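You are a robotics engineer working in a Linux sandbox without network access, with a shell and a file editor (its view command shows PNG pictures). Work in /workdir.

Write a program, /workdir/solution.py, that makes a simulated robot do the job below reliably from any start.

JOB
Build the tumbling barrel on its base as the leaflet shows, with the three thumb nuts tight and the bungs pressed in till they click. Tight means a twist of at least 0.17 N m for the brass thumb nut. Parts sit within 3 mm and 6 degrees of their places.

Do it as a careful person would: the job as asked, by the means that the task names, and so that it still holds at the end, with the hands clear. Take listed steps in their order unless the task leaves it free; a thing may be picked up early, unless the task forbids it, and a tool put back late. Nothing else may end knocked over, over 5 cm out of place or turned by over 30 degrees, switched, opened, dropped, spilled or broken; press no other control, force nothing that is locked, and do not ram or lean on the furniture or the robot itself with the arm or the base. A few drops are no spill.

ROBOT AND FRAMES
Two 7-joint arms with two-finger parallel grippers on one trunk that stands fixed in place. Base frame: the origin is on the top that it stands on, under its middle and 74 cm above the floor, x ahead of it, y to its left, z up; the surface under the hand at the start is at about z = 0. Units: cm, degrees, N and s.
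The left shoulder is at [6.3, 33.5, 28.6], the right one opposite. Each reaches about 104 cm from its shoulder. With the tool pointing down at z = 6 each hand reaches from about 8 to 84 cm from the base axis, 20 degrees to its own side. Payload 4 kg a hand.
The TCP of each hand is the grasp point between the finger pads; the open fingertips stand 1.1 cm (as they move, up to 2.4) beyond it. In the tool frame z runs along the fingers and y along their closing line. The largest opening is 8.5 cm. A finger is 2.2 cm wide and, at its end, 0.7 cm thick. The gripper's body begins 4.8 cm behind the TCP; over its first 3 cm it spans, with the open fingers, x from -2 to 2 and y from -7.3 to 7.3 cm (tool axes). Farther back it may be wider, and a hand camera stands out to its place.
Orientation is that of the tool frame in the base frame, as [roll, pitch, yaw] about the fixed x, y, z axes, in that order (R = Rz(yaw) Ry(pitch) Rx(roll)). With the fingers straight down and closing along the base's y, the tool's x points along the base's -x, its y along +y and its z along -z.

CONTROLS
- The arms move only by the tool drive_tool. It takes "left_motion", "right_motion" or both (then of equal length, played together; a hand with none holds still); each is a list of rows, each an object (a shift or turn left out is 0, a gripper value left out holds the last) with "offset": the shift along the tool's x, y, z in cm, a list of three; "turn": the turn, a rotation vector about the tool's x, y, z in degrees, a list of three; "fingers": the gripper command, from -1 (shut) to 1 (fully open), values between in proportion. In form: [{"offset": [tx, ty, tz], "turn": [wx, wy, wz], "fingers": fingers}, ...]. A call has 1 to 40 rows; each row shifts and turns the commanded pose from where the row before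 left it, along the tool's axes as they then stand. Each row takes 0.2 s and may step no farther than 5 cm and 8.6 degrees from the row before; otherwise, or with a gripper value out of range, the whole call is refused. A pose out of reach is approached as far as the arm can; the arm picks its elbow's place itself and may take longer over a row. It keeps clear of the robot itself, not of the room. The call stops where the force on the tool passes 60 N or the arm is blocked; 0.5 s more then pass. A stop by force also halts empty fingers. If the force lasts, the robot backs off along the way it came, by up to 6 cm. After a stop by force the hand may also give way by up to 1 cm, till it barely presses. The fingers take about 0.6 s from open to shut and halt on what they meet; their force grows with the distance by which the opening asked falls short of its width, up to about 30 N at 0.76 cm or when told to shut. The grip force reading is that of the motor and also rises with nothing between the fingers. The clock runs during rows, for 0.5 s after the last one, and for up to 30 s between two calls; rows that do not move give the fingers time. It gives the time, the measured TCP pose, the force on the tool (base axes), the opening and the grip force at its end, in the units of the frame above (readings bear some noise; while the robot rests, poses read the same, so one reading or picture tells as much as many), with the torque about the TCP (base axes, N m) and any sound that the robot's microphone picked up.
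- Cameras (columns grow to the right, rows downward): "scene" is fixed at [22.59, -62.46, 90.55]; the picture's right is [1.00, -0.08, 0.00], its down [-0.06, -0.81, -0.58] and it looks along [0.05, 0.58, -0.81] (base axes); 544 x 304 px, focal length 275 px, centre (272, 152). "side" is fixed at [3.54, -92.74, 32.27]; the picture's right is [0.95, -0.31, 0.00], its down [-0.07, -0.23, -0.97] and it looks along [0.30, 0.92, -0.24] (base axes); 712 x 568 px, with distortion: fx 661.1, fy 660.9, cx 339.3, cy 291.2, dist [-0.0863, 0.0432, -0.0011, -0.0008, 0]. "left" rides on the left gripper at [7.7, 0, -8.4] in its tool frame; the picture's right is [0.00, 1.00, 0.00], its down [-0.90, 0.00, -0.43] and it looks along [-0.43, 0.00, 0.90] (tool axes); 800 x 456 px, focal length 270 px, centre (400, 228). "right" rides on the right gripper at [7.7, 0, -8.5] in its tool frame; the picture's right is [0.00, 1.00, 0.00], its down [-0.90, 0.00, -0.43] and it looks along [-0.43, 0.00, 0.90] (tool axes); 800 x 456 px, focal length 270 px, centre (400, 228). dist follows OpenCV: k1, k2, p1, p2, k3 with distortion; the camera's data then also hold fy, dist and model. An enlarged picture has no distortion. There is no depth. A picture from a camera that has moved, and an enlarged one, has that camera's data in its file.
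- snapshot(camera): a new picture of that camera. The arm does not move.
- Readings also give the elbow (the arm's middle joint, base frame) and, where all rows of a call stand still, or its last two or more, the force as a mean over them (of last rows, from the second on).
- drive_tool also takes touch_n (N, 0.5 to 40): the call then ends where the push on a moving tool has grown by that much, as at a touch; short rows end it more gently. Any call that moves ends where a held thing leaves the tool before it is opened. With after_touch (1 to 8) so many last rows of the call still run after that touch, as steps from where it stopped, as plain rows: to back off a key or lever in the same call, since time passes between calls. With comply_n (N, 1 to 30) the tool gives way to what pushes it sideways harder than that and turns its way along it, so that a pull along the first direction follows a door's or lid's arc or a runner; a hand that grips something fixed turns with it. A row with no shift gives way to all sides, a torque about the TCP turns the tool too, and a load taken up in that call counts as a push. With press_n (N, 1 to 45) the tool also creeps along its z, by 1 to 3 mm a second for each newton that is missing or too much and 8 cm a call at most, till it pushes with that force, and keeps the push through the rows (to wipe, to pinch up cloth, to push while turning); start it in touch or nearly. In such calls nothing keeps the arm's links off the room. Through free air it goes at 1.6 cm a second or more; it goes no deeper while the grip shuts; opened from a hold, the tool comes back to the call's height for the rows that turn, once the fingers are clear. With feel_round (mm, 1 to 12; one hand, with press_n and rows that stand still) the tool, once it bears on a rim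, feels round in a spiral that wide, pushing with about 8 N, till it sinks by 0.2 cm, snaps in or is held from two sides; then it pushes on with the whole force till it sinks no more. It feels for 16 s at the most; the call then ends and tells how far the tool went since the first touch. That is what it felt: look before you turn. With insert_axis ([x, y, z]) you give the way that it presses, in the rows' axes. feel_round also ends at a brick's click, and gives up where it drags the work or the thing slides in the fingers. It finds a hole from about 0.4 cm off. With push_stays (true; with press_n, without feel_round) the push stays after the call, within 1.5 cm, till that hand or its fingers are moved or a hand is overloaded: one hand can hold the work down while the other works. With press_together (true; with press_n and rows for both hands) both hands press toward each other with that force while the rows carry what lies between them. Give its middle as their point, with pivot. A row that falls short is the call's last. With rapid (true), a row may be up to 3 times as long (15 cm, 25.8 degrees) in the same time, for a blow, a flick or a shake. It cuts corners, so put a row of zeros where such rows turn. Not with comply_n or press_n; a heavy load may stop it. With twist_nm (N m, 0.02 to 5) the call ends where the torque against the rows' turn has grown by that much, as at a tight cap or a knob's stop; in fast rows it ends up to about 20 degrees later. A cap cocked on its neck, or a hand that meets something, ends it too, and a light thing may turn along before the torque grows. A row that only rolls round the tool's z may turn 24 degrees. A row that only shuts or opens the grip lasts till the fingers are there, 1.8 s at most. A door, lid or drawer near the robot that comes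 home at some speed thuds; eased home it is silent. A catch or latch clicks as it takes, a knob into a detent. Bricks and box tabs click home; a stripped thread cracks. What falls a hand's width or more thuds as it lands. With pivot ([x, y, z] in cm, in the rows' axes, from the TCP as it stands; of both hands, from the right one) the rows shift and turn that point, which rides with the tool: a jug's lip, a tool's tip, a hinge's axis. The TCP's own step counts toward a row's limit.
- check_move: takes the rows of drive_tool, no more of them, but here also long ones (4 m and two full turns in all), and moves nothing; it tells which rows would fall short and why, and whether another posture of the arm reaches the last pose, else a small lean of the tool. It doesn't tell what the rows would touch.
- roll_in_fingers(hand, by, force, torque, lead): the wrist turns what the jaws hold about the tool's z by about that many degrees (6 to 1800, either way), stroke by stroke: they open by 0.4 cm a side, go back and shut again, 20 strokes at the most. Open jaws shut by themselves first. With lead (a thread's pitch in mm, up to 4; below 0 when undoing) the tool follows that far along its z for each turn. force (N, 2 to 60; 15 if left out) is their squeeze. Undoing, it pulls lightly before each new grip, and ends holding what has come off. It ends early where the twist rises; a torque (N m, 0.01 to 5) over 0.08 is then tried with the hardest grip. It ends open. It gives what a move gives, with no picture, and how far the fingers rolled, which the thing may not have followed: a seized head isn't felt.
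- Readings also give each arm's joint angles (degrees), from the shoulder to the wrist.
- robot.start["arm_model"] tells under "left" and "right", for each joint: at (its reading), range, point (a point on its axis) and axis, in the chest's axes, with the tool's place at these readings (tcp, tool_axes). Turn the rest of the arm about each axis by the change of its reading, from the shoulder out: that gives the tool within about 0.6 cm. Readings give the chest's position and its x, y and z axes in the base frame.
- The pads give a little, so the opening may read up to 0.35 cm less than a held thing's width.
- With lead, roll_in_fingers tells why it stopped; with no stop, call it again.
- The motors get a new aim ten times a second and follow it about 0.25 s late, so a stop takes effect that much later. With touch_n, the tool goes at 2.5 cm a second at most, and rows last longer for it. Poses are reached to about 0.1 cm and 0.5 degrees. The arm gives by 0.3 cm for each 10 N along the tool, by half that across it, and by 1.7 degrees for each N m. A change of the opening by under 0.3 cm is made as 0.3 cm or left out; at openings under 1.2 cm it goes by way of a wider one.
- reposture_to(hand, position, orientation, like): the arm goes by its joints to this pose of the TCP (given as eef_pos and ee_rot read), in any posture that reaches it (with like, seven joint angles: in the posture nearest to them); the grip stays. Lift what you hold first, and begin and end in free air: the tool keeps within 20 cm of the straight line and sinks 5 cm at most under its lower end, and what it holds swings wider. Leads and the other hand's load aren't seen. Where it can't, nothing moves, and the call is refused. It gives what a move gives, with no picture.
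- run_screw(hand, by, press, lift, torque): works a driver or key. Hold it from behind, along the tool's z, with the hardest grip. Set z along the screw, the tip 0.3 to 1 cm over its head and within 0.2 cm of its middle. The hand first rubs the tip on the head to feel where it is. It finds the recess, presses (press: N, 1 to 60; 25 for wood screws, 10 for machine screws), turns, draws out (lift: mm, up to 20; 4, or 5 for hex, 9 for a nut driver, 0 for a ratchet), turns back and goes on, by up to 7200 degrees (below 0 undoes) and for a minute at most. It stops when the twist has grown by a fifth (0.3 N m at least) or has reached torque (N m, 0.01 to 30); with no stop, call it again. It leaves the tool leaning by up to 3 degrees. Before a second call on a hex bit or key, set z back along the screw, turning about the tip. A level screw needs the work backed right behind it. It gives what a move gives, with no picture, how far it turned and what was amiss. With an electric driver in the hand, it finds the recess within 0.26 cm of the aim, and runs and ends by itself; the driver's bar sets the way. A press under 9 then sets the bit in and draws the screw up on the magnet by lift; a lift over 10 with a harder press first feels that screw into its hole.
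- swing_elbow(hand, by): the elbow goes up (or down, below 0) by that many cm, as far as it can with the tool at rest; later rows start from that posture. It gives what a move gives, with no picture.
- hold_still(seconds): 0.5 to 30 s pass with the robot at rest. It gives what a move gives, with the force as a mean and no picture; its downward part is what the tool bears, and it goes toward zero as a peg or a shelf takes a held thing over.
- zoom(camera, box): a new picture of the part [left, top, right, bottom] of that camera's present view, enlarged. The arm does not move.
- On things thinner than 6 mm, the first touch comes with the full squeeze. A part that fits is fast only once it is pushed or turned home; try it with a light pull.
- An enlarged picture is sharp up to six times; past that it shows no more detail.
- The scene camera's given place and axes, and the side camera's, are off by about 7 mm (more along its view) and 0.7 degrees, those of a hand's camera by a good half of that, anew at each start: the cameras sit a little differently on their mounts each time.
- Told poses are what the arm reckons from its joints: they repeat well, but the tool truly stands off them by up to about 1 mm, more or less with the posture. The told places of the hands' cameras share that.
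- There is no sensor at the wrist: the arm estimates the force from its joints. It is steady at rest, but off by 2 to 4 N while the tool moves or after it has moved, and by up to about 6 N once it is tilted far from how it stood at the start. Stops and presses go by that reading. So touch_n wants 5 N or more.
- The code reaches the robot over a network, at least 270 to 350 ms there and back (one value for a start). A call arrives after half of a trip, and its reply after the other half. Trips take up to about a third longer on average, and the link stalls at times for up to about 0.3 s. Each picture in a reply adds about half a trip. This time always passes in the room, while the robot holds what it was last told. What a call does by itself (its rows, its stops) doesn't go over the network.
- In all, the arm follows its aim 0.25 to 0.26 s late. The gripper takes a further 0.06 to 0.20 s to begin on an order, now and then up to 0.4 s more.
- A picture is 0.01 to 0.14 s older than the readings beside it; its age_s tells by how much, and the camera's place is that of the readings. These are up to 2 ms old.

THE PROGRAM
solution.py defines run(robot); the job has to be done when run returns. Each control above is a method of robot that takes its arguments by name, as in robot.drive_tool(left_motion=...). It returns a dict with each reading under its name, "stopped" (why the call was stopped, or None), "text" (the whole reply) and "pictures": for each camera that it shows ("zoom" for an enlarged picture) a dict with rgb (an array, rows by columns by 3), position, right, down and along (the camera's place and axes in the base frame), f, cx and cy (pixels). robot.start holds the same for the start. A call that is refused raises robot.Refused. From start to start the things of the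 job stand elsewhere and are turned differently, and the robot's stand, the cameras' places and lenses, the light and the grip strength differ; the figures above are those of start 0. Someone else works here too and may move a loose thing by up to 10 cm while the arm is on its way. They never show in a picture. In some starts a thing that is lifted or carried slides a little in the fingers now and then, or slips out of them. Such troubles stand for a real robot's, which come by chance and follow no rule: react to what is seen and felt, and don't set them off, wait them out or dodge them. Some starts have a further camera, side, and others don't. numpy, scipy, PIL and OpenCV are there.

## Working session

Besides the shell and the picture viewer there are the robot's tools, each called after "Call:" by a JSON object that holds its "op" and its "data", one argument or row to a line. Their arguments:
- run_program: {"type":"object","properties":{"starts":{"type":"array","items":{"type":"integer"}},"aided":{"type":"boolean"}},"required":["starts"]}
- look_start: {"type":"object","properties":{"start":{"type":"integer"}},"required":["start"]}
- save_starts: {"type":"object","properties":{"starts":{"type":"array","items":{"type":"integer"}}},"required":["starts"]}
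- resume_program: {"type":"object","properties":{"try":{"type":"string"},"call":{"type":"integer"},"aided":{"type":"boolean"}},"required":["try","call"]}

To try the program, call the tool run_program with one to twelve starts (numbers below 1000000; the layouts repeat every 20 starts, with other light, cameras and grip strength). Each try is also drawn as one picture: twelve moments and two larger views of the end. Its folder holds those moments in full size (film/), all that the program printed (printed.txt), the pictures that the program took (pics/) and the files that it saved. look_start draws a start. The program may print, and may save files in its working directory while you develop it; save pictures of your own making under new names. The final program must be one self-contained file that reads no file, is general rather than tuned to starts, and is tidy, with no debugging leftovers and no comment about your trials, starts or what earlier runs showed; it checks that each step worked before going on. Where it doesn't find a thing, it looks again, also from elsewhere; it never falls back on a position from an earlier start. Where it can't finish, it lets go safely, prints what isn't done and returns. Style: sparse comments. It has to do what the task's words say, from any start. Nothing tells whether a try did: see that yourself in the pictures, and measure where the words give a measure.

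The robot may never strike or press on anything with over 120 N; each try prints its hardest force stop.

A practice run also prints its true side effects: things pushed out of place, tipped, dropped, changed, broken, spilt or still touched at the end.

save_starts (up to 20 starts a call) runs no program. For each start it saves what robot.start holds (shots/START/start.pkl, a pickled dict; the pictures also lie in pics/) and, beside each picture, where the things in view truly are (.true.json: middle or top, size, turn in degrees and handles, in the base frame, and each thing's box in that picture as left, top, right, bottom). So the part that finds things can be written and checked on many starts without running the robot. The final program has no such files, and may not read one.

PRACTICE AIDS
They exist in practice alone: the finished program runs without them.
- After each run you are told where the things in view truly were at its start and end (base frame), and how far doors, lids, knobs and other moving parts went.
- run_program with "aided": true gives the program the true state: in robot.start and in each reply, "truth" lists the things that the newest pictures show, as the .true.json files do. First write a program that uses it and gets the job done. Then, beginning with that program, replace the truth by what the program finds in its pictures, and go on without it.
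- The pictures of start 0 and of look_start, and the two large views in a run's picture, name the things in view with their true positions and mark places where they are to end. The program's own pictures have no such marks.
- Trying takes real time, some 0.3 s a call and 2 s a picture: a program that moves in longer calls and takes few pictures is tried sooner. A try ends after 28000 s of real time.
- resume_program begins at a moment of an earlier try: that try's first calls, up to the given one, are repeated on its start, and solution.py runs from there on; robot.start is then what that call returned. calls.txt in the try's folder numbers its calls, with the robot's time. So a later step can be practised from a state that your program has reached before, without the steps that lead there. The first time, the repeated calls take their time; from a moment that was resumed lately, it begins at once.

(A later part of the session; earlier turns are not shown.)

```bash
cd /workdir && cat dev/src/c_shapes.py dev/src/d_view.py
```

```text
# ---------------------------------------------------------------- shapes

def polygon(apothem, sides=36, first=0.0, at=(0, 0, 0)):
    reach = apothem / np.cos(np.pi / sides)
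    return np.array([at + reach * unit(first + 360 * (i + 0.5) / sides) for i in range(sides)])[:, :2]


def oblong(x0, x1, y0, y1):
    return [(x0, y0), (x1, y0), (x1, y1), (x0, y1)]


def edge(a, b, face, other, sharp=True):
    """Samples of an edge: point, direction, the normals of both faces, and whether it shows face-on too."""
    a, b = np.array(a, float), np.array(b, float)
    count = 8 if sharp else int(norm(b - a)) + 2
    return [np.r_[a + (b - a) * (i + 0.5) / count, (b - a) / norm(b - a), face, other, sharp] for i in range(count)]


def ring(radius, z, face=UP, at=(0, 0, 0), upright=True):
    return [np.r_[at + radius * unit(angle) + z * UP, unit(angle + 90), face, unit(angle) if upright else face, True]
            for angle in np.arange(0, 360, 15 if radius < 3 else 5)]


def hole(radius, z, at=(0, 0, 0), face=UP):
    return ring(radius, z, face, at, upright=False)


def wall(a, b):
    """Where a black wall of the base, facing to the right of a-b, meets the bright floor."""
    face = np.cross(b - a, UP) / norm(b - a)
    return edge(a + 0.8 * UP, b + 0.8 * UP, face, face) + edge(a + 2.2 * UP, b + 2.2 * UP, face, UP, False) * 2


class Solid:
    """An upright convex prism."""

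    def __init__(self, outline, low, high):
        self.outline, self.low, self.high = np.array(outline, float), low, high
        sides = np.roll(self.outline, -1, 0) - self.outline
        normals = sides[:, ::-1] * [1, -1] / norm(sides)[:, None]
        self.normals = np.r_[np.c_[normals, np.zeros(len(normals))], [UP, -UP]]
        self.depths = np.r_[np.sum(normals * self.outline, 1), high, -low]
        self.corners = np.array([[*corner, z] for z in (low, high) for corner in self.outline])

    def beyond(self, points):
        return points @ self.normals.T - self.depths

    def edges(self):
        (low, high), faces, found = np.split(self.corners, 2), self.normals[:-2], []
        for i in range(len(faces)):
            found += edge(low[i], high[i], faces[i - 1], faces[i], len(faces) < 9)
            if len(faces) < 9:
                found += edge(low[i - 1], low[i], faces[i - 1], -UP) + edge(high[i - 1], high[i], faces[i - 1], UP)
        return found


class Cylinder(Solid):
    def __init__(self, radius, low, high, at=(0, 0, 0)):
        super().__init__(polygon(radius, at=at), low, high)
        self.rims = ring(radius, low, -UP, at) + ring(radius, high, UP, at)

    def edges(self):
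        return super().edges() + self.rims


class Kind:
    """A sort of thing, standing on its origin.

    To mount a part, the fingertips take it at the height level, where it is width wide. It meets its seat entry above
    its place. holds are the yaws and widths at which a fallen one can be pinched, and stations the heights.
    hues bounds its red-green and green-blue against the bench's."""

    def __init__(self, name, solids, width=0.0, level=0.0, entry=1.4, symmetry=360, yaws=(0,), holds=None, stations=None,
                 hues=None, marks=(), plain=False):
        self.name, self.solids, self.width, self.level, self.entry = name, solids, width, level, entry
        self.turns, self.yaws, self.hues, self.holds = range(0, 360, symmetry), yaws, hues, holds or {0: width}
        self.corners = np.concatenate([solid.corners for solid in solids])
        self.height, self.radius = self.corners[:, 2].max(), norm(self.corners[:, :2]).max()
        self.stations = stations or np.linspace(1.3, self.height - 1.3, 5)
        self.edges = np.array([*marks, *([] if plain else sum((solid.edges() for solid in solids), []))])

    def grasp(self, yaw, pitch):
        cos, sin, _ = unit(pitch)
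        return shift(z=self.level + cos + 0.8 * abs(sin)) @ down(yaw, pitch) @ shift(z=1 - tip(self.width))


class Thing:
    def __init__(self, kind, T):
        self.kind, self.T, self.doubted = kind, T, False

    def at(self, height=0.5):
        return apply(self.T, height * self.kind.height * UP)

    def corners(self):
        return apply(self.T, self.kind.corners)

    def square_up(self):
        """Of the poses that look the same, takes the handiest."""
        if not self.kind.hues and lean(self.T) > 90:
            self.T = self.T @ shift(z=self.kind.height) @ ry(180)
        if len(self.kind.turns) > 6:
            self.T = placed(self.T[:3, 3], along(self.T[:3, 2]))

    def is_at(self, T):
        return (norm(self.at() - Thing(self.kind, T).at()) < 0.45
                and any(norm(rotation(inverse(T @ rz(a)) @ self.T)) < 10 for a in self.kind.turns))

    def distance(self, points):
        """From the points to the thing, counting all that lies under it as solid."""
        local = apply(inverse(self.T), points)
        if self.T[2, 2] > 0.9:
            local = local[(norm(local[:, :2]) < self.kind.radius + 3) & (local[:, 2] < self.kind.height + 3)]
        return min(solid.beyond(local)[:, solid.normals @ self.T[2, :3] > -0.5].max(1).min(initial=3.0)
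                   for solid in self.kind.solids)

    def hides(self, eye, points):
        local, hidden = apply(inverse(self.T), np.r_[[eye], points]), np.zeros(len(points), bool)
        for solid in self.kind.solids:
            depths = solid.beyond(local) + 0.02
            start, end = depths[0], depths[1:]
            open_ = ~((start > 0) & (end > 0)).any(1)
            crossing = start / (start - end[open_] + 1e-12)
            hidden[open_] |= (np.where(start > 0, crossing, 0).max(1) < np.where(end[open_] > 0, crossing, 1).min(1))
        return hidden


def base_kind():
    solids, marks = [Cylinder(9.7, 0, 0.8), Solid(polygon(1.13, 6, 30), 0.8, 2.2)], ring(9.7, 0.8)
    for angle in range(0, 360, 60):
        out, side = unit(angle), unit(angle + 90)
        solids.append(Solid([(r * out + s * r * side / 3 ** 0.5)[:2] for r, s in ((4.77, -1), (6.5, -1), (6.5, 1), (4.77, 1))], 0.8, 2.2))
        marks += wall(6.5 * out - 3.5 * side, 6.5 * out + 3.5 * side) + wall(4.77 * out + 1.9 * side, 4.77 * out - 1.9 * side)
    for angle in THIRDS:
        out, side = -unit(angle), 0.58 * unit(angle - 90)
        solids += [Solid([(r * out + s * side)[:2] for r, s in ((1, -1), (5.2, -1), (5.2, 1), (1, 1))], 0.8, 2.2),
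                   Cylinder(0.3, 0.8, 12.4, -8.5 * out)]
        marks += wall(1.6 * out - side, 4.6 * out - side) + wall(4.6 * out + side, 1.6 * out + side)
        marks += hole(0.22, 12.4, -8.5 * out)[::3]
    return Kind('base', solids, symmetry=120, marks=marks, plain=True)


def leaflet_lines():
    """The rim of the sloping leaflet and the rules between its rows; y is up."""
    up, face, side = unit(60), unit(150), UP
    lines = [(s * up + z * side, s * up + (z + 14) * side) for s in (0.5, 9.8, 18.8, 31) for z in (-21, -7, 7)]
    lines += [(s * up + z * side, (s + 7.5) * up + z * side) for s in (1, 8.5, 16, 23.5) for z in (-21, 21)]
    return sum((edge(a, b, face, face) for a, b in lines), [])


THIRDS = (90, 210, 330)
AXLE = Kind('axle', [Solid(polygon(0.8, 6, 30), 0.15, 13.85), Solid(polygon(0.65, 6, 30), 0, 14)], 1.6, 8.5, symmetry=60,
            holds={0: 1.6, 30: 1.72})
VANE = Kind('vane', [Solid(oblong(-2, 2, -0.25, 0.25), 0.03, 9.8)], 0.5, 6.0, symmetry=180, holds={0: 0.5, 90: 4.0})
STAVE = Kind('stave', [Solid([(-2.94, -0.4), (2.94, -0.4), (3.4, 0.4), (-3.4, 0.4)], 0, 10)], 0.8, 8.5, yaws=(0, 180),
             holds={0: 0.8, 90: 6.7, 180: 0.8, 270: 6.7})
TUBE = Kind('tube', [Cylinder(0.7, 0.03, 10)], 1.4, 5.2, 11.6, 15)
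PLATE = Kind('plate', [Solid(polygon(6.45, 6), 0, 0.8), Cylinder(9.7, 0.8, 1.6), Cylinder(1.7, 1.6, 3.8)],
             3.4, 1.75, 4.8, 120, range(90, 210, 15), dict.fromkeys(range(0, 120, 30), 3.4), [3.0], ((-2, -0.3), (-0.33, 0.3)),
             sum((hole(0.45, 1.6, 8.5 * unit(angle)) + hole(1.05, 1.6, 3.6 * unit(angle)) for angle in THIRDS), []))
NUT = Kind('nut', [Cylinder(0.7, 0, 0.45), Cylinder(1.25, 0.45, 1.5)], 2.5, 0.5, 0.8, 15, stations=[0.95, 1.35],
           hues=((-0.25, 0.3), (0.2, 3)), marks=hole(0.4, 1.5) + hole(0.4, 0, face=-UP))
BUNG = Kind('bung', [Cylinder(0.88, 0, 0.2), Cylinder(1.05, 0.2, 0.7), Cylinder(1.34, 0.7, 0.97), Cylinder(0.78, 0.97, 2.36)],
            1.6, 1.18, 0.7, 15, holds={0: 2.7}, stations=[0.9, 1.35], hues=((0.22, 0), (2, 3)))
BASE = base_kind()
ROD = Kind('rod', [Cylinder(0.3, 9, 12.3), Cylinder(0.22, 12.3, 12.4)])
LEAFLET = Kind('leaflet', [Solid([(0, 0), (19.5, 0), (15.6, 27)], -21, 21)], plain=True, marks=leaflet_lines())
FITTINGS = Kind('fittings', [Solid(oblong(8.7, 13, -38.7, -12), 0, 0.4), Solid(oblong(37.8, 60, -90, 90), 0, 90)], plain=True)
COLUMN = Kind('column', [Cylinder(4.8, 0, 36)])
BENCH = (-41, -59), (37, 47)

# Where the parts stand in the rack, and where they go on the base.
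STOCK = ([(AXLE, shift(7.5, 9.5, 0.6) @ rz(90))] + [(VANE, shift(x, 9.5, 0.6) @ rz(90)) for x in (-1, -5.5, -10)]
         + [(STAVE, shift(x, 0, 0.6) @ rz(-90)) for x in (10, 6, 2, -2, -6, -10)]
         + [(TUBE, shift(x, 16.4, 0.6)) for x in (7, 0, -7)])
STEPS = [(AXLE, [shift(z=0.8)]),
         (VANE, [rz(angle) @ shift(3.24, 0, 0.8) for angle in (30, 150, 270)]),
         (STAVE, [rz(angle - 90) @ shift(0, 5.6, 0.8) for angle in (0, 60, 120)]),
         (STAVE, [rz(angle - 90) @ shift(0, 5.6, 0.8) for angle in (180, 240, 300)]),
         (TUBE, [rz(angle) @ shift(8.5, 0, 0.8) for angle in THIRDS]),
         (PLATE, [shift(z=10.0)]),
         (NUT, [rz(angle) @ shift(8.5, 0, 11.6) for angle in THIRDS]),
         (BUNG, [rz(angle) @ shift(3.6, 0, 10.9) for angle in THIRDS])]


def holder(kind, T):
    x, y = abs(kind.corners[:, :2]).max(0) + 0.45
    return Solid(apply(T, np.c_[oblong(-x, x, -y, y), np.zeros(4)])[:, :2], 0.6, 2.6)


RACK = Kind('rack', [Solid(oblong(-12.7, 12.7, -4.8, 18.8), 0, 0.6)] + [holder(kind, T) for kind, T in STOCK])
STOCKED = Kind('stocked rack', RACK.solids + [Solid(apply(T, np.c_[kind.solids[0].outline, 0 * kind.solids[0].outline[:, 0]])[:, :2],
                                                    0.6, 0.6 + kind.height) for kind, T in STOCK], plain=True,
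               marks=RACK.solids[0].edges() + [np.r_[apply(T, row[:3]), (row[3:12].reshape(3, 3) @ T[:3, :3].T).ravel(), row[12]]
                                               for kind, T in STOCK for row in kind.edges[::2] if row[2] > 2.2])
BASE_TOPS = np.r_[BASE.edges[BASE.edges[:, 2] == 2.2][::2], hole(9.7, 0.8)[::2]]
RACK_TOPS = STOCKED.edges[abs(STOCKED.edges[:, 2] - 10.5) < 0.15]


@lru_cache(64)
def hand_points(opening):
    """Points on the skin of the gripper, its camera and the wrist, in the tool frame; the fingers may yet close a little."""
    h, end, points = opening / 2, tip(max(opening - 1.2, 0)), []
    outline = [(0.75, h, end), (0.75, h + 0.7, end), (1.1, h + 0.7, end - 0.4), (0.8, h + 1.35, end - 0.7), (0.8, h + 1.35, end - 2.7),
               (1.35, h + 3.2, end - 4.5), (1.35, 6.4 + h / 4, -6.4), (1.95, 6.4 + h / 4, -8.3), (1.95, 3.75, -10)]
    for a, b in zip(np.array(outline), np.array(outline[1:])):
        for point in np.linspace(a, b, int(norm(b - a) / 0.7) + 2):
            points += [point * [x, y, 1] for x in (-1, 0, 1) for y in (-1, 1)]
    points += [(x, y * h, end - z) for x in (-1.1, 1.1) for y in (-1, 1) for z in (0.4, 1.2, 2, 2.8, 3.7)]
    points += [(x, y, -4.8) for x in (-1.95, 0, 1.95) for y in np.linspace(-5, 5, 11)]
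    for x0, x1, y, z in ((-3.75, 3.75, 3.75, -7.5), (-5.5, -3.2, 2.5, -8.3), (3.7, 9.9, 1.4, -8.0), (3.7, 9.9, 1.4, -11.9),
                         (0, 7.9, 4.7, -14)):
        points += [(u, v, z) for u in np.linspace(x0, x1, 8) for v in np.linspace(-y, y, 7)]
    points += [4.6 * unit(angle) - z * UP for angle in range(0, 360, 30) for z in range(13, 35, 3)]
    return np.array(points, float)


def fingers(tool, opening):
    """Both fingers as things that hide part of a picture."""
    h = opening / 2 + 0.07 if opening > 0.3 else -0.1
    kind = Kind('finger', [Solid(oblong(h, h + 1.4, -2.5, tip(opening) + 0.1), -1.2, 1.2),
                           Solid([(h, -1.3), (h / 3 + 0.5, -7), (7 + h / 4, -7), (h + 3.4, -1.8), (h + 1.5, 0)], -1.9, 1.9)], plain=True)
    return [Thing(kind, tool @ rz(side) @ rx(90)) for side in (90, -90)]


# ---------------------------------------------------------------- pictures

WAYS = 12


class View:
    def __init__(self, arm, picture):
        self.arm, self.rgb = arm, np.asarray(picture['rgb'], np.float32)
        self.size = np.array(self.rgb.shape[1::-1])
        self.f, self.centre = picture['f'], np.array([picture['cx'], picture['cy']]) - 0.5
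        self.told = shift(*picture['position'])
        self.told[:3, :3] = Rotation.from_matrix(np.array([picture['right'], picture['down'], picture['along']]).T).as_matrix()
        self.tool = self.told @ inverse(MOUNT)
        self.fingers = fingers(self.tool, arm.opening)
        self.tone = np.log(self.rgb + 25)

    @property
    def camera(self):
        return self.told @ self.arm.error

    def project(self, points, camera=None):
        seen = apply(inverse(self.camera if camera is None else camera), points)
        return self.centre + self.f * seen[..., :2] / np.maximum(seen[..., 2:], 1e-3)

    @property
    def eye(self):
        return self.camera[:3, 3]

    def rays(self, pixels):
        rays = np.insert((pixels - self.centre) / self.f, 2, 1, -1) @ self.camera[:3, :3].T
        return rays / norm(rays)[..., None]

    def cast(self, pixel, z):
        """Where the ray through a pixel is at the height z."""
        ray = self.rays(pixel)
        return self.eye + ray * (z - self.eye[2]) / min(ray[2], -1e-3)

    def inside(self, pixels):
        return np.all((pixels > 4) & (pixels < self.size - 5), -1)

    def shows(self, points, things=()):
        shown = self.inside(self.project(points))
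        for thing in [*self.fingers, *things]:
            shown[shown] = ~thing.hides(self.eye, points[shown])
        return shown

    def outline(self, thing, others=()):
        """The visible samples of a thing's edges and their directions, in its own frame."""
        edges, eye = thing.kind.edges, apply(inverse(thing.T), self.eye)
        one, other = (np.sum(edges[:, i:i + 3] * (eye - edges[:, :3]), 1) > 0 for i in (6, 9))
        edges = edges[(one != other) | (one & (edges[:, 12] > 0))]
        edges = edges[self.shows(apply(thing.T, edges[:, :3]), {thing, *others})]
        return edges[:, :3], edges[:, 3:6]

    def across(self, points, directions):
        """The pixels of edge samples and the unit normals of the edges there."""
        pixels = self.project(points)
        along = self.project(points + 0.01 * directions) - pixels
        return pixels, along[..., ::-1] * [1, -1] / (norm(along)[..., None] + 1e-9)

    @cached_property
    def hues(self):
        return -np.diff(np.log(cv2.GaussianBlur(self.rgb, (0, 0), 0.8) + 10))

    def hues_at(self, points):
        return self.hues[tuple(self.project(points).astype(int).T[::-1])]

    def patches(self, kind):
        """The middle pixel and the area of each patch that has the kind's colour."""
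        mask = cv2.inRange(self.hues - self.arm.wood, *kind.hues)
        mask = cv2.morphologyEx(mask, cv2.MORPH_CLOSE, np.ones((3, 3), np.uint8))
        _, _, stats, middles = cv2.connectedComponentsWithStats(mask)
        return [(middle, area) for middle, area in zip(middles[1:], stats[1:, 4]) if area > 20]

    @cached_property
    def contours(self):
        """Edge pixels, and the direction across them in steps of 180 / WAYS degrees."""
        soft = cv2.GaussianBlur(self.tone, (0, 0), 1.0)
        gx, gy = cv2.Sobel(soft, -1, 1, 0) * 125, cv2.Sobel(soft, -1, 0, 1) * 125
        floor = max(9, 2.2 * np.median(np.hypot(gx, gy).max(2)))
        on = cv2.Canny(gx.astype(np.int16), gy.astype(np.int16), floor, 2 * floor, L2gradient=True) > 0
        return on, np.angle(np.sum((gx + 1j * gy) ** 2, 2)) * WAYS / (2 * np.pi)

    @cached_property
    def gaps(self):
        on, way = self.contours
        return np.array([cv2.distanceTransform(np.uint8(~on | (abs((way - i + WAYS / 2) % WAYS - WAYS / 2) > 1.1)), cv2.DIST_L2, 3)
                         for i in range(WAYS)])

    @cached_property
    def strokes(self):
        """The rays through both ends of each straight edge."""
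        found = [cv2.HoughLinesP(np.uint8(gaps == 0), 1, np.radians(0.5), 20, minLineLength=30, maxLineGap=5) for gaps in self.gaps]
        return self.rays(np.concatenate([lines.reshape(-1, 2, 2) for lines in found if lines is not None]))

    def gap(self, pixels, normals):
        """How far the pixels are from an edge that runs their way."""
        way = np.round(np.arctan2(normals[..., 1], normals[..., 0]) * WAYS / np.pi).astype(int) % WAYS
        column, row = (np.clip(pixels[..., i] + 0.5, 0, self.size[i] - 1).astype(int) for i in (0, 1))
        return self.gaps[way, row, column]

    def nearest_edge(self, pixels, normals, slack):
        """The signed distance to the edge near each pixel, and how clear it is (0 to 1)."""
        steps = np.arange(-12, 12.1, 0.5)
        grid = (pixels[:, None, None] + normals[:, None, None] * steps[:, None, None]
                + normals[:, None, None, ::-1] * [1, -1] * np.arange(-2, 3)[:, None]).astype(np.float32)
        tones = cv2.remap(self.tone, grid.reshape(len(pixels), -1, 2), None, cv2.INTER_LINEAR, borderMode=cv2.BORDER_REPLICATE)
        slope = 2 * norm(gaussian_filter1d(tones.reshape(*grid.shape[:3], 3).mean(2), 2, 1, order=1))
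        before, here, after = slope[:, :-2], slope[:, 1:-1], slope[:, 2:]
        clear = np.where((here > before) & (here >= after), here ** 2 / (here ** 2 + 0.025 ** 2), 0)
        best = np.arange(len(pixels)), np.argmax(clear * here ** 0.3 * np.exp(-(steps[1:-1] / slack[:, None]) ** 2 / 8), 1)
        bend = np.minimum(before[best] - 2 * here[best] + after[best], -1e-6)
        return steps[1:-1][best[1]] + np.clip(0.25 * (before[best] - after[best]) / bend, -1, 1), clear[best]


def moves(points, pivot):
    """How the points shift with each cm and degree that the frame pivot moves: 6 x n x 3."""
    axes = pivot[:3, :3].T[:, None]
    return np.r_[axes + 0 * points, np.radians(np.cross(axes, points - pivot[:3, 3]))]


def moved(T, pivot, by):
    return pivot @ shift(*by[:3]) @ turn(by[3:]) @ inverse(pivot) @ T


def roam(thing, views, spread, others, pivot):
    """A random search, ever narrower, for the move that lays a thing's edges on those in the views."""
    random, tracks = np.random.default_rng(0), []
    for view in views:
        points, directions = view.outline(thing, others)
        points = apply(thing.T, points)
        pixels, normals = view.across(points, directions @ thing.T[:3, :3].T)
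        flow = (view.project(points + 0.01 * moves(points, pivot) * spread[:, None, None]) - pixels) * 100
        tracks.append((view, pixels, normals, flow))
    reach = np.median(np.concatenate([norm(norm(flow).T) for *_, flow in tracks] + [[1]]))
    trials = random.uniform(-1, 1, (2500, 6))
    for width in np.geomspace(0.25, min(0.06, 0.7 / reach), 7):
        score = sum(np.sum(1 / (1 + (view.gap(pixels + np.tensordot(trials, flow, 1), normals) / (1.2 + 0.4 * width * reach)) ** 2), 1)
                    for view, pixels, normals, flow in tracks) * (1 - 0.02 * np.sum(trials ** 2, 1))
        best = trials[np.argsort(-score)[:40]]
        trials = np.repeat(best, 15, 0) + random.normal(0, 1, (600, 6)) * random.uniform(0.2, 1, (600, 1)) * width
        trials = np.r_[best, trials + 0.6 * (random.permutation(trials) - random.permutation(trials)) * (random.random((600, 1)) < 0.4)]
        trials = np.clip(trials, -1.2, 1.2)
    return best[0] * spread


def fit(thing, views, spread, others=(), pivot=None):
    """The pose, within spread (cm and degrees in the frame pivot), at which a thing's edges meet those
    in the views, and the share of them that do."""
    pivot, spread = placed(thing.at(), thing.T) if pivot is None else pivot, np.array(spread, float)
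    others = [other for other in others if other is not thing]
    by, share = roam(thing, views, spread, others, pivot), 0.0
    for turn_ in range(6):
        T = moved(thing.T, pivot, by)
        if turn_ % 3 == 0:
            outlines = [(view, *view.outline(Thing(thing.kind, T), others)) for view in views]
        rows = []
        for view, points, directions in outlines:
            if len(points):
                points = apply(T, points)
                pixels, normals = view.across(points, directions @ T[:3, :3].T)
                slack = np.hypot(0.7, 0.025 * view.f / norm(points - view.eye))
                miss, clear = view.nearest_edge(pixels, normals, slack)
                slopes = np.sum((view.project(points + 0.01 * moves(points, pivot)) - pixels) * normals, 2).T * 100
                rows.append(np.c_[slopes * spread / slack[:, None], miss / slack, clear])
        if sum(map(len, rows)) < 15:
            return thing.T, 0.0
        slopes, miss, clear = np.split(np.concatenate(rows), [6, 7], 1)
        weight = clear / (1 + (miss / 1.5) ** 2) ** 2
        by = by + spread * np.linalg.solve(slopes.T @ (weight * slopes) + 4 * np.eye(6), (slopes.T @ (weight * miss))[:, 0] - 4 * by / spread)
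        share = weight.mean()
    return moved(thing.T, pivot, by), share


def best_fit(kind, guesses, views, others, pivot=None):
    """The best fit from guesses (pose, spread, handicap) and its share of edges met."""
    fits = [(*fit(Thing(kind, T), views, spread, others, pivot), handicap) for T, spread, handicap in guesses]
    return max(fits, key=lambda found: found[1] - found[2], default=(None, 0.0))[:2]


def sweep(tops, views, yaws):
    """Lays edges that all lie at one height everywhere on the table; the pose that meets most edges in the views."""
    pitch, pad, corner, cells = 0.5, 70, np.array([5, -100]), (140, 320)
    grid = np.dstack([*(corner[:, None, None] + pitch * np.indices(cells)), np.full(cells, tops[:, 2].mean())])
    met, seen = np.zeros((WAYS, *cells), np.float32), np.full(cells, 0.3)
    for view in views:
        shown = view.shows(grid.reshape(-1, 3)).reshape(cells)
        slack = 0.7 * view.f / norm(grid[shown] - view.eye)
        seen += shown
        for way in range(WAYS):
            met[way, shown] += np.exp(-(view.gap(*view.across(grid[shown], unit(way * 180 / WAYS))) / slack) ** 2)
    met = np.pad((met - 0.7 * met.mean(0)) / seen, ((0, 0), (pad, pad), (pad, pad))).astype(np.float32)
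    found = []
    for yaw in yaws:
        spots = np.round(apply(rz(yaw), tops[:, :3])[:, :2] / pitch).astype(int) + pad
        ways = np.round((heading(tops[:, 3:6].T) + yaw) * WAYS / 180).astype(int) % WAYS
        score = sum(met[way, i:i + cells[0], j:j + cells[1]] for way, (i, j) in zip(ways, spots)) / len(tops)
        found.append((score.max(), yaw, *grid.reshape(-1, 3)[score.argmax(), :2]))
    score, yaw, x, y = max(found)
    return shift(x, y) @ rz(yaw), score


def crossing(kind, views, near):
    """Where the rays through the kind's patches meet that pass closest to a point; None without two of them."""
    rows = []
    for view in views:
        offs = [np.eye(3) - np.outer(ray, ray) for ray in (view.rays(pixel) for pixel, _ in view.patches(kind))]
        off = min(offs, key=lambda off: norm(off @ (near - view.eye)), default=None)
        if offs and norm(off @ (near - view.eye)) < kind.radius + 2:
            rows.append(np.c_[off, off @ view.eye])
    if len(rows) > 1:
        return np.linalg.lstsq(*np.hsplit(np.concatenate(rows), [3]), rcond=None)[0][:, 0]


def edges_met(views, points, directions, slack):
    """For edge samples in space, how well the views bear each out, and how many views it falls into."""
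    met, shown = 0, 0
    for view in views:
        pixels, normals = view.across(points, directions)
        inside = view.inside(pixels)
        met = met + inside * np.exp(-(view.gap(pixels, normals) * norm(points - view.eye) / view.f / slack) ** 2)
        shown = shown + inside
    return met, shown


def stray_lines(views, things, length):
    """The ends of straight edges in space that the views agree on and that belong to no known thing."""
    lines = []
    for one, other in combinations(views, 2):
        planes = np.cross(*other.strokes.transpose(1, 0, 2))
        ends = one.eye + (planes @ (other.eye - one.eye) / (one.strokes @ planes.T + 1e-12))[..., None] * one.strokes[:, :, None]
        ends = ends.transpose(0, 2, 1, 3)
        sights = ends.mean(2) - other.eye
        between = np.sum(np.cross(other.strokes[:, 0], sights) * np.cross(sights, other.strokes[:, 1]), 2) > 0
        spans, heights = norm(ends[:, :, 1] - ends[:, :, 0]), ends[..., 2]
        lines.append(ends[between & (spans > 2.5) & (spans < 1.1 * length) & (heights.min(2) > 0.15) & (heights.max(2) < 17)])
    lines = np.concatenate(lines)
    points, spans = np.linspace(lines[:, 0], lines[:, 1], 9), lines[:, 1] - lines[:, 0]
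    met, shown = edges_met(views, points, spans + 0 * points, 0.15)
    score = (met.sum(0) - 15) / np.maximum(shown.sum(0), 27) * norm(spans) ** 0.5
    found = []
    for i in np.argsort(-score)[:600]:
        if (all(norm(points[4, i] - line.mean(0)) > 0.5 for line in found)
                and not any(thing.distance(points[4:5, i]) < 0.2 and thing.distance(points[1:2, i]) < 0.2 for thing in things)):
            found.append(lines[i])
    return found[:40]


def agreement(kind, poses, views, slack):
    """For many poses of a convex kind, the share of its edges that the views bear out."""
    edges, met, shown = kind.edges[::2], 0, 0
    for view in views:
        eyes = np.einsum('mji,mj->mi', poses[:, :3, :3], view.eye - poses[:, :3, 3])
        one, other = (eyes @ edges[:, i:i + 3].T > np.sum(edges[:, i:i + 3] * edges[:, :3], 1) for i in (6, 9))
        pose, sample = np.nonzero((one != other) | (one & (edges[:, 12] > 0)))
        points, directions = (np.einsum('kij,kj->ki', poses[pose, :3, :3], edges[sample, i:i + 3]) for i in (0, 3))
        here, inside = edges_met([view], points + poses[pose, :3, 3], directions, slack)
        met, shown = met + np.bincount(pose, here, len(poses)), shown + np.bincount(pose, inside, len(poses))
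    return met / (shown + 20)


def pick_out(kind, views, things):
    """The likeliest poses of a long part that lies anyhow among known things."""
    random, outline, guesses = np.random.default_rng(0), kind.solids[0].outline, []
    for a, b in stray_lines(views, things, kind.height):
        play = abs(kind.height - norm(b - a)) / 2
        poses = placed((a + b) / 2, along(b - a)) @ many(np.zeros((300, 3)), random.uniform(0, 360, (300, 1)) * UP)
        poses = poses @ many(np.c_[-random.choice(outline, 300), random.uniform(-play, play, 300)], np.zeros((300, 3)))
        for slack in (0.5, 0.35, 0.2):
            score = agreement(kind, poses @ shift(z=-kind.height / 2), views, slack)
            best = poses[np.argsort(-score)[:10]]
            poses = np.r_[best, np.repeat(best, 12, 0) @ many(*random.normal(0, slack, (2, 120, 3)) * [[[0.5, 0.5, 1]], [[4, 4, 15]]])]
        part = Thing(kind, best[0] @ shift(z=-kind.height / 2))
        core = apply(part.T, np.linspace(0.2, 0.8, 7)[:, None] * kind.height * UP)
        if part.corners()[:, 2].min() > -0.5 and all(thing.distance(core) > 0 for thing in things):
            guesses.append((score.max(), part.T))
    return [T for _, T in sorted(guesses, key=lambda guess: -guess[0])[:6]]


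def calibrate(arm, views, base, others):
    """Finds how the camera truly sits on the hand, and the base, from views of the base. Returns the share of edges met."""
    marks, seen, shares = np.array([[*corner, 1.5] for corner in polygon(6, 6)]), [], []
    for view in views:
        T, _ = fit(base, [view], (1.8, 1.8, 0.7, 0.6, 0.6, 5), others, base.T)
        T, share = fit(Thing(BASE, T), [view], (0.1, 0.1, 0.3, 1, 1, 0.5), others, T)
        shares.append(share)
        seen.append(view.project(apply(T, marks)))

    def poses(x):
        return shift(*x[:3]) @ turn(x[3:6]), base.T @ shift(*x[6:8]) @ rz(x[8])

    def misses(x):
        error, T = poses(x)
        return np.r_[x / 4, np.ravel([(view.project(apply(T, marks), view.told @ error) - pixels) * (share > 0.5)
                                      for view, pixels, share in zip(views, seen, shares)])]

    found = least_squares(misses, np.zeros(9), loss='soft_l1')
    arm.error, base.T = poses(found.x)
    return shares, np.abs(found.fun[9:]).mean()
```

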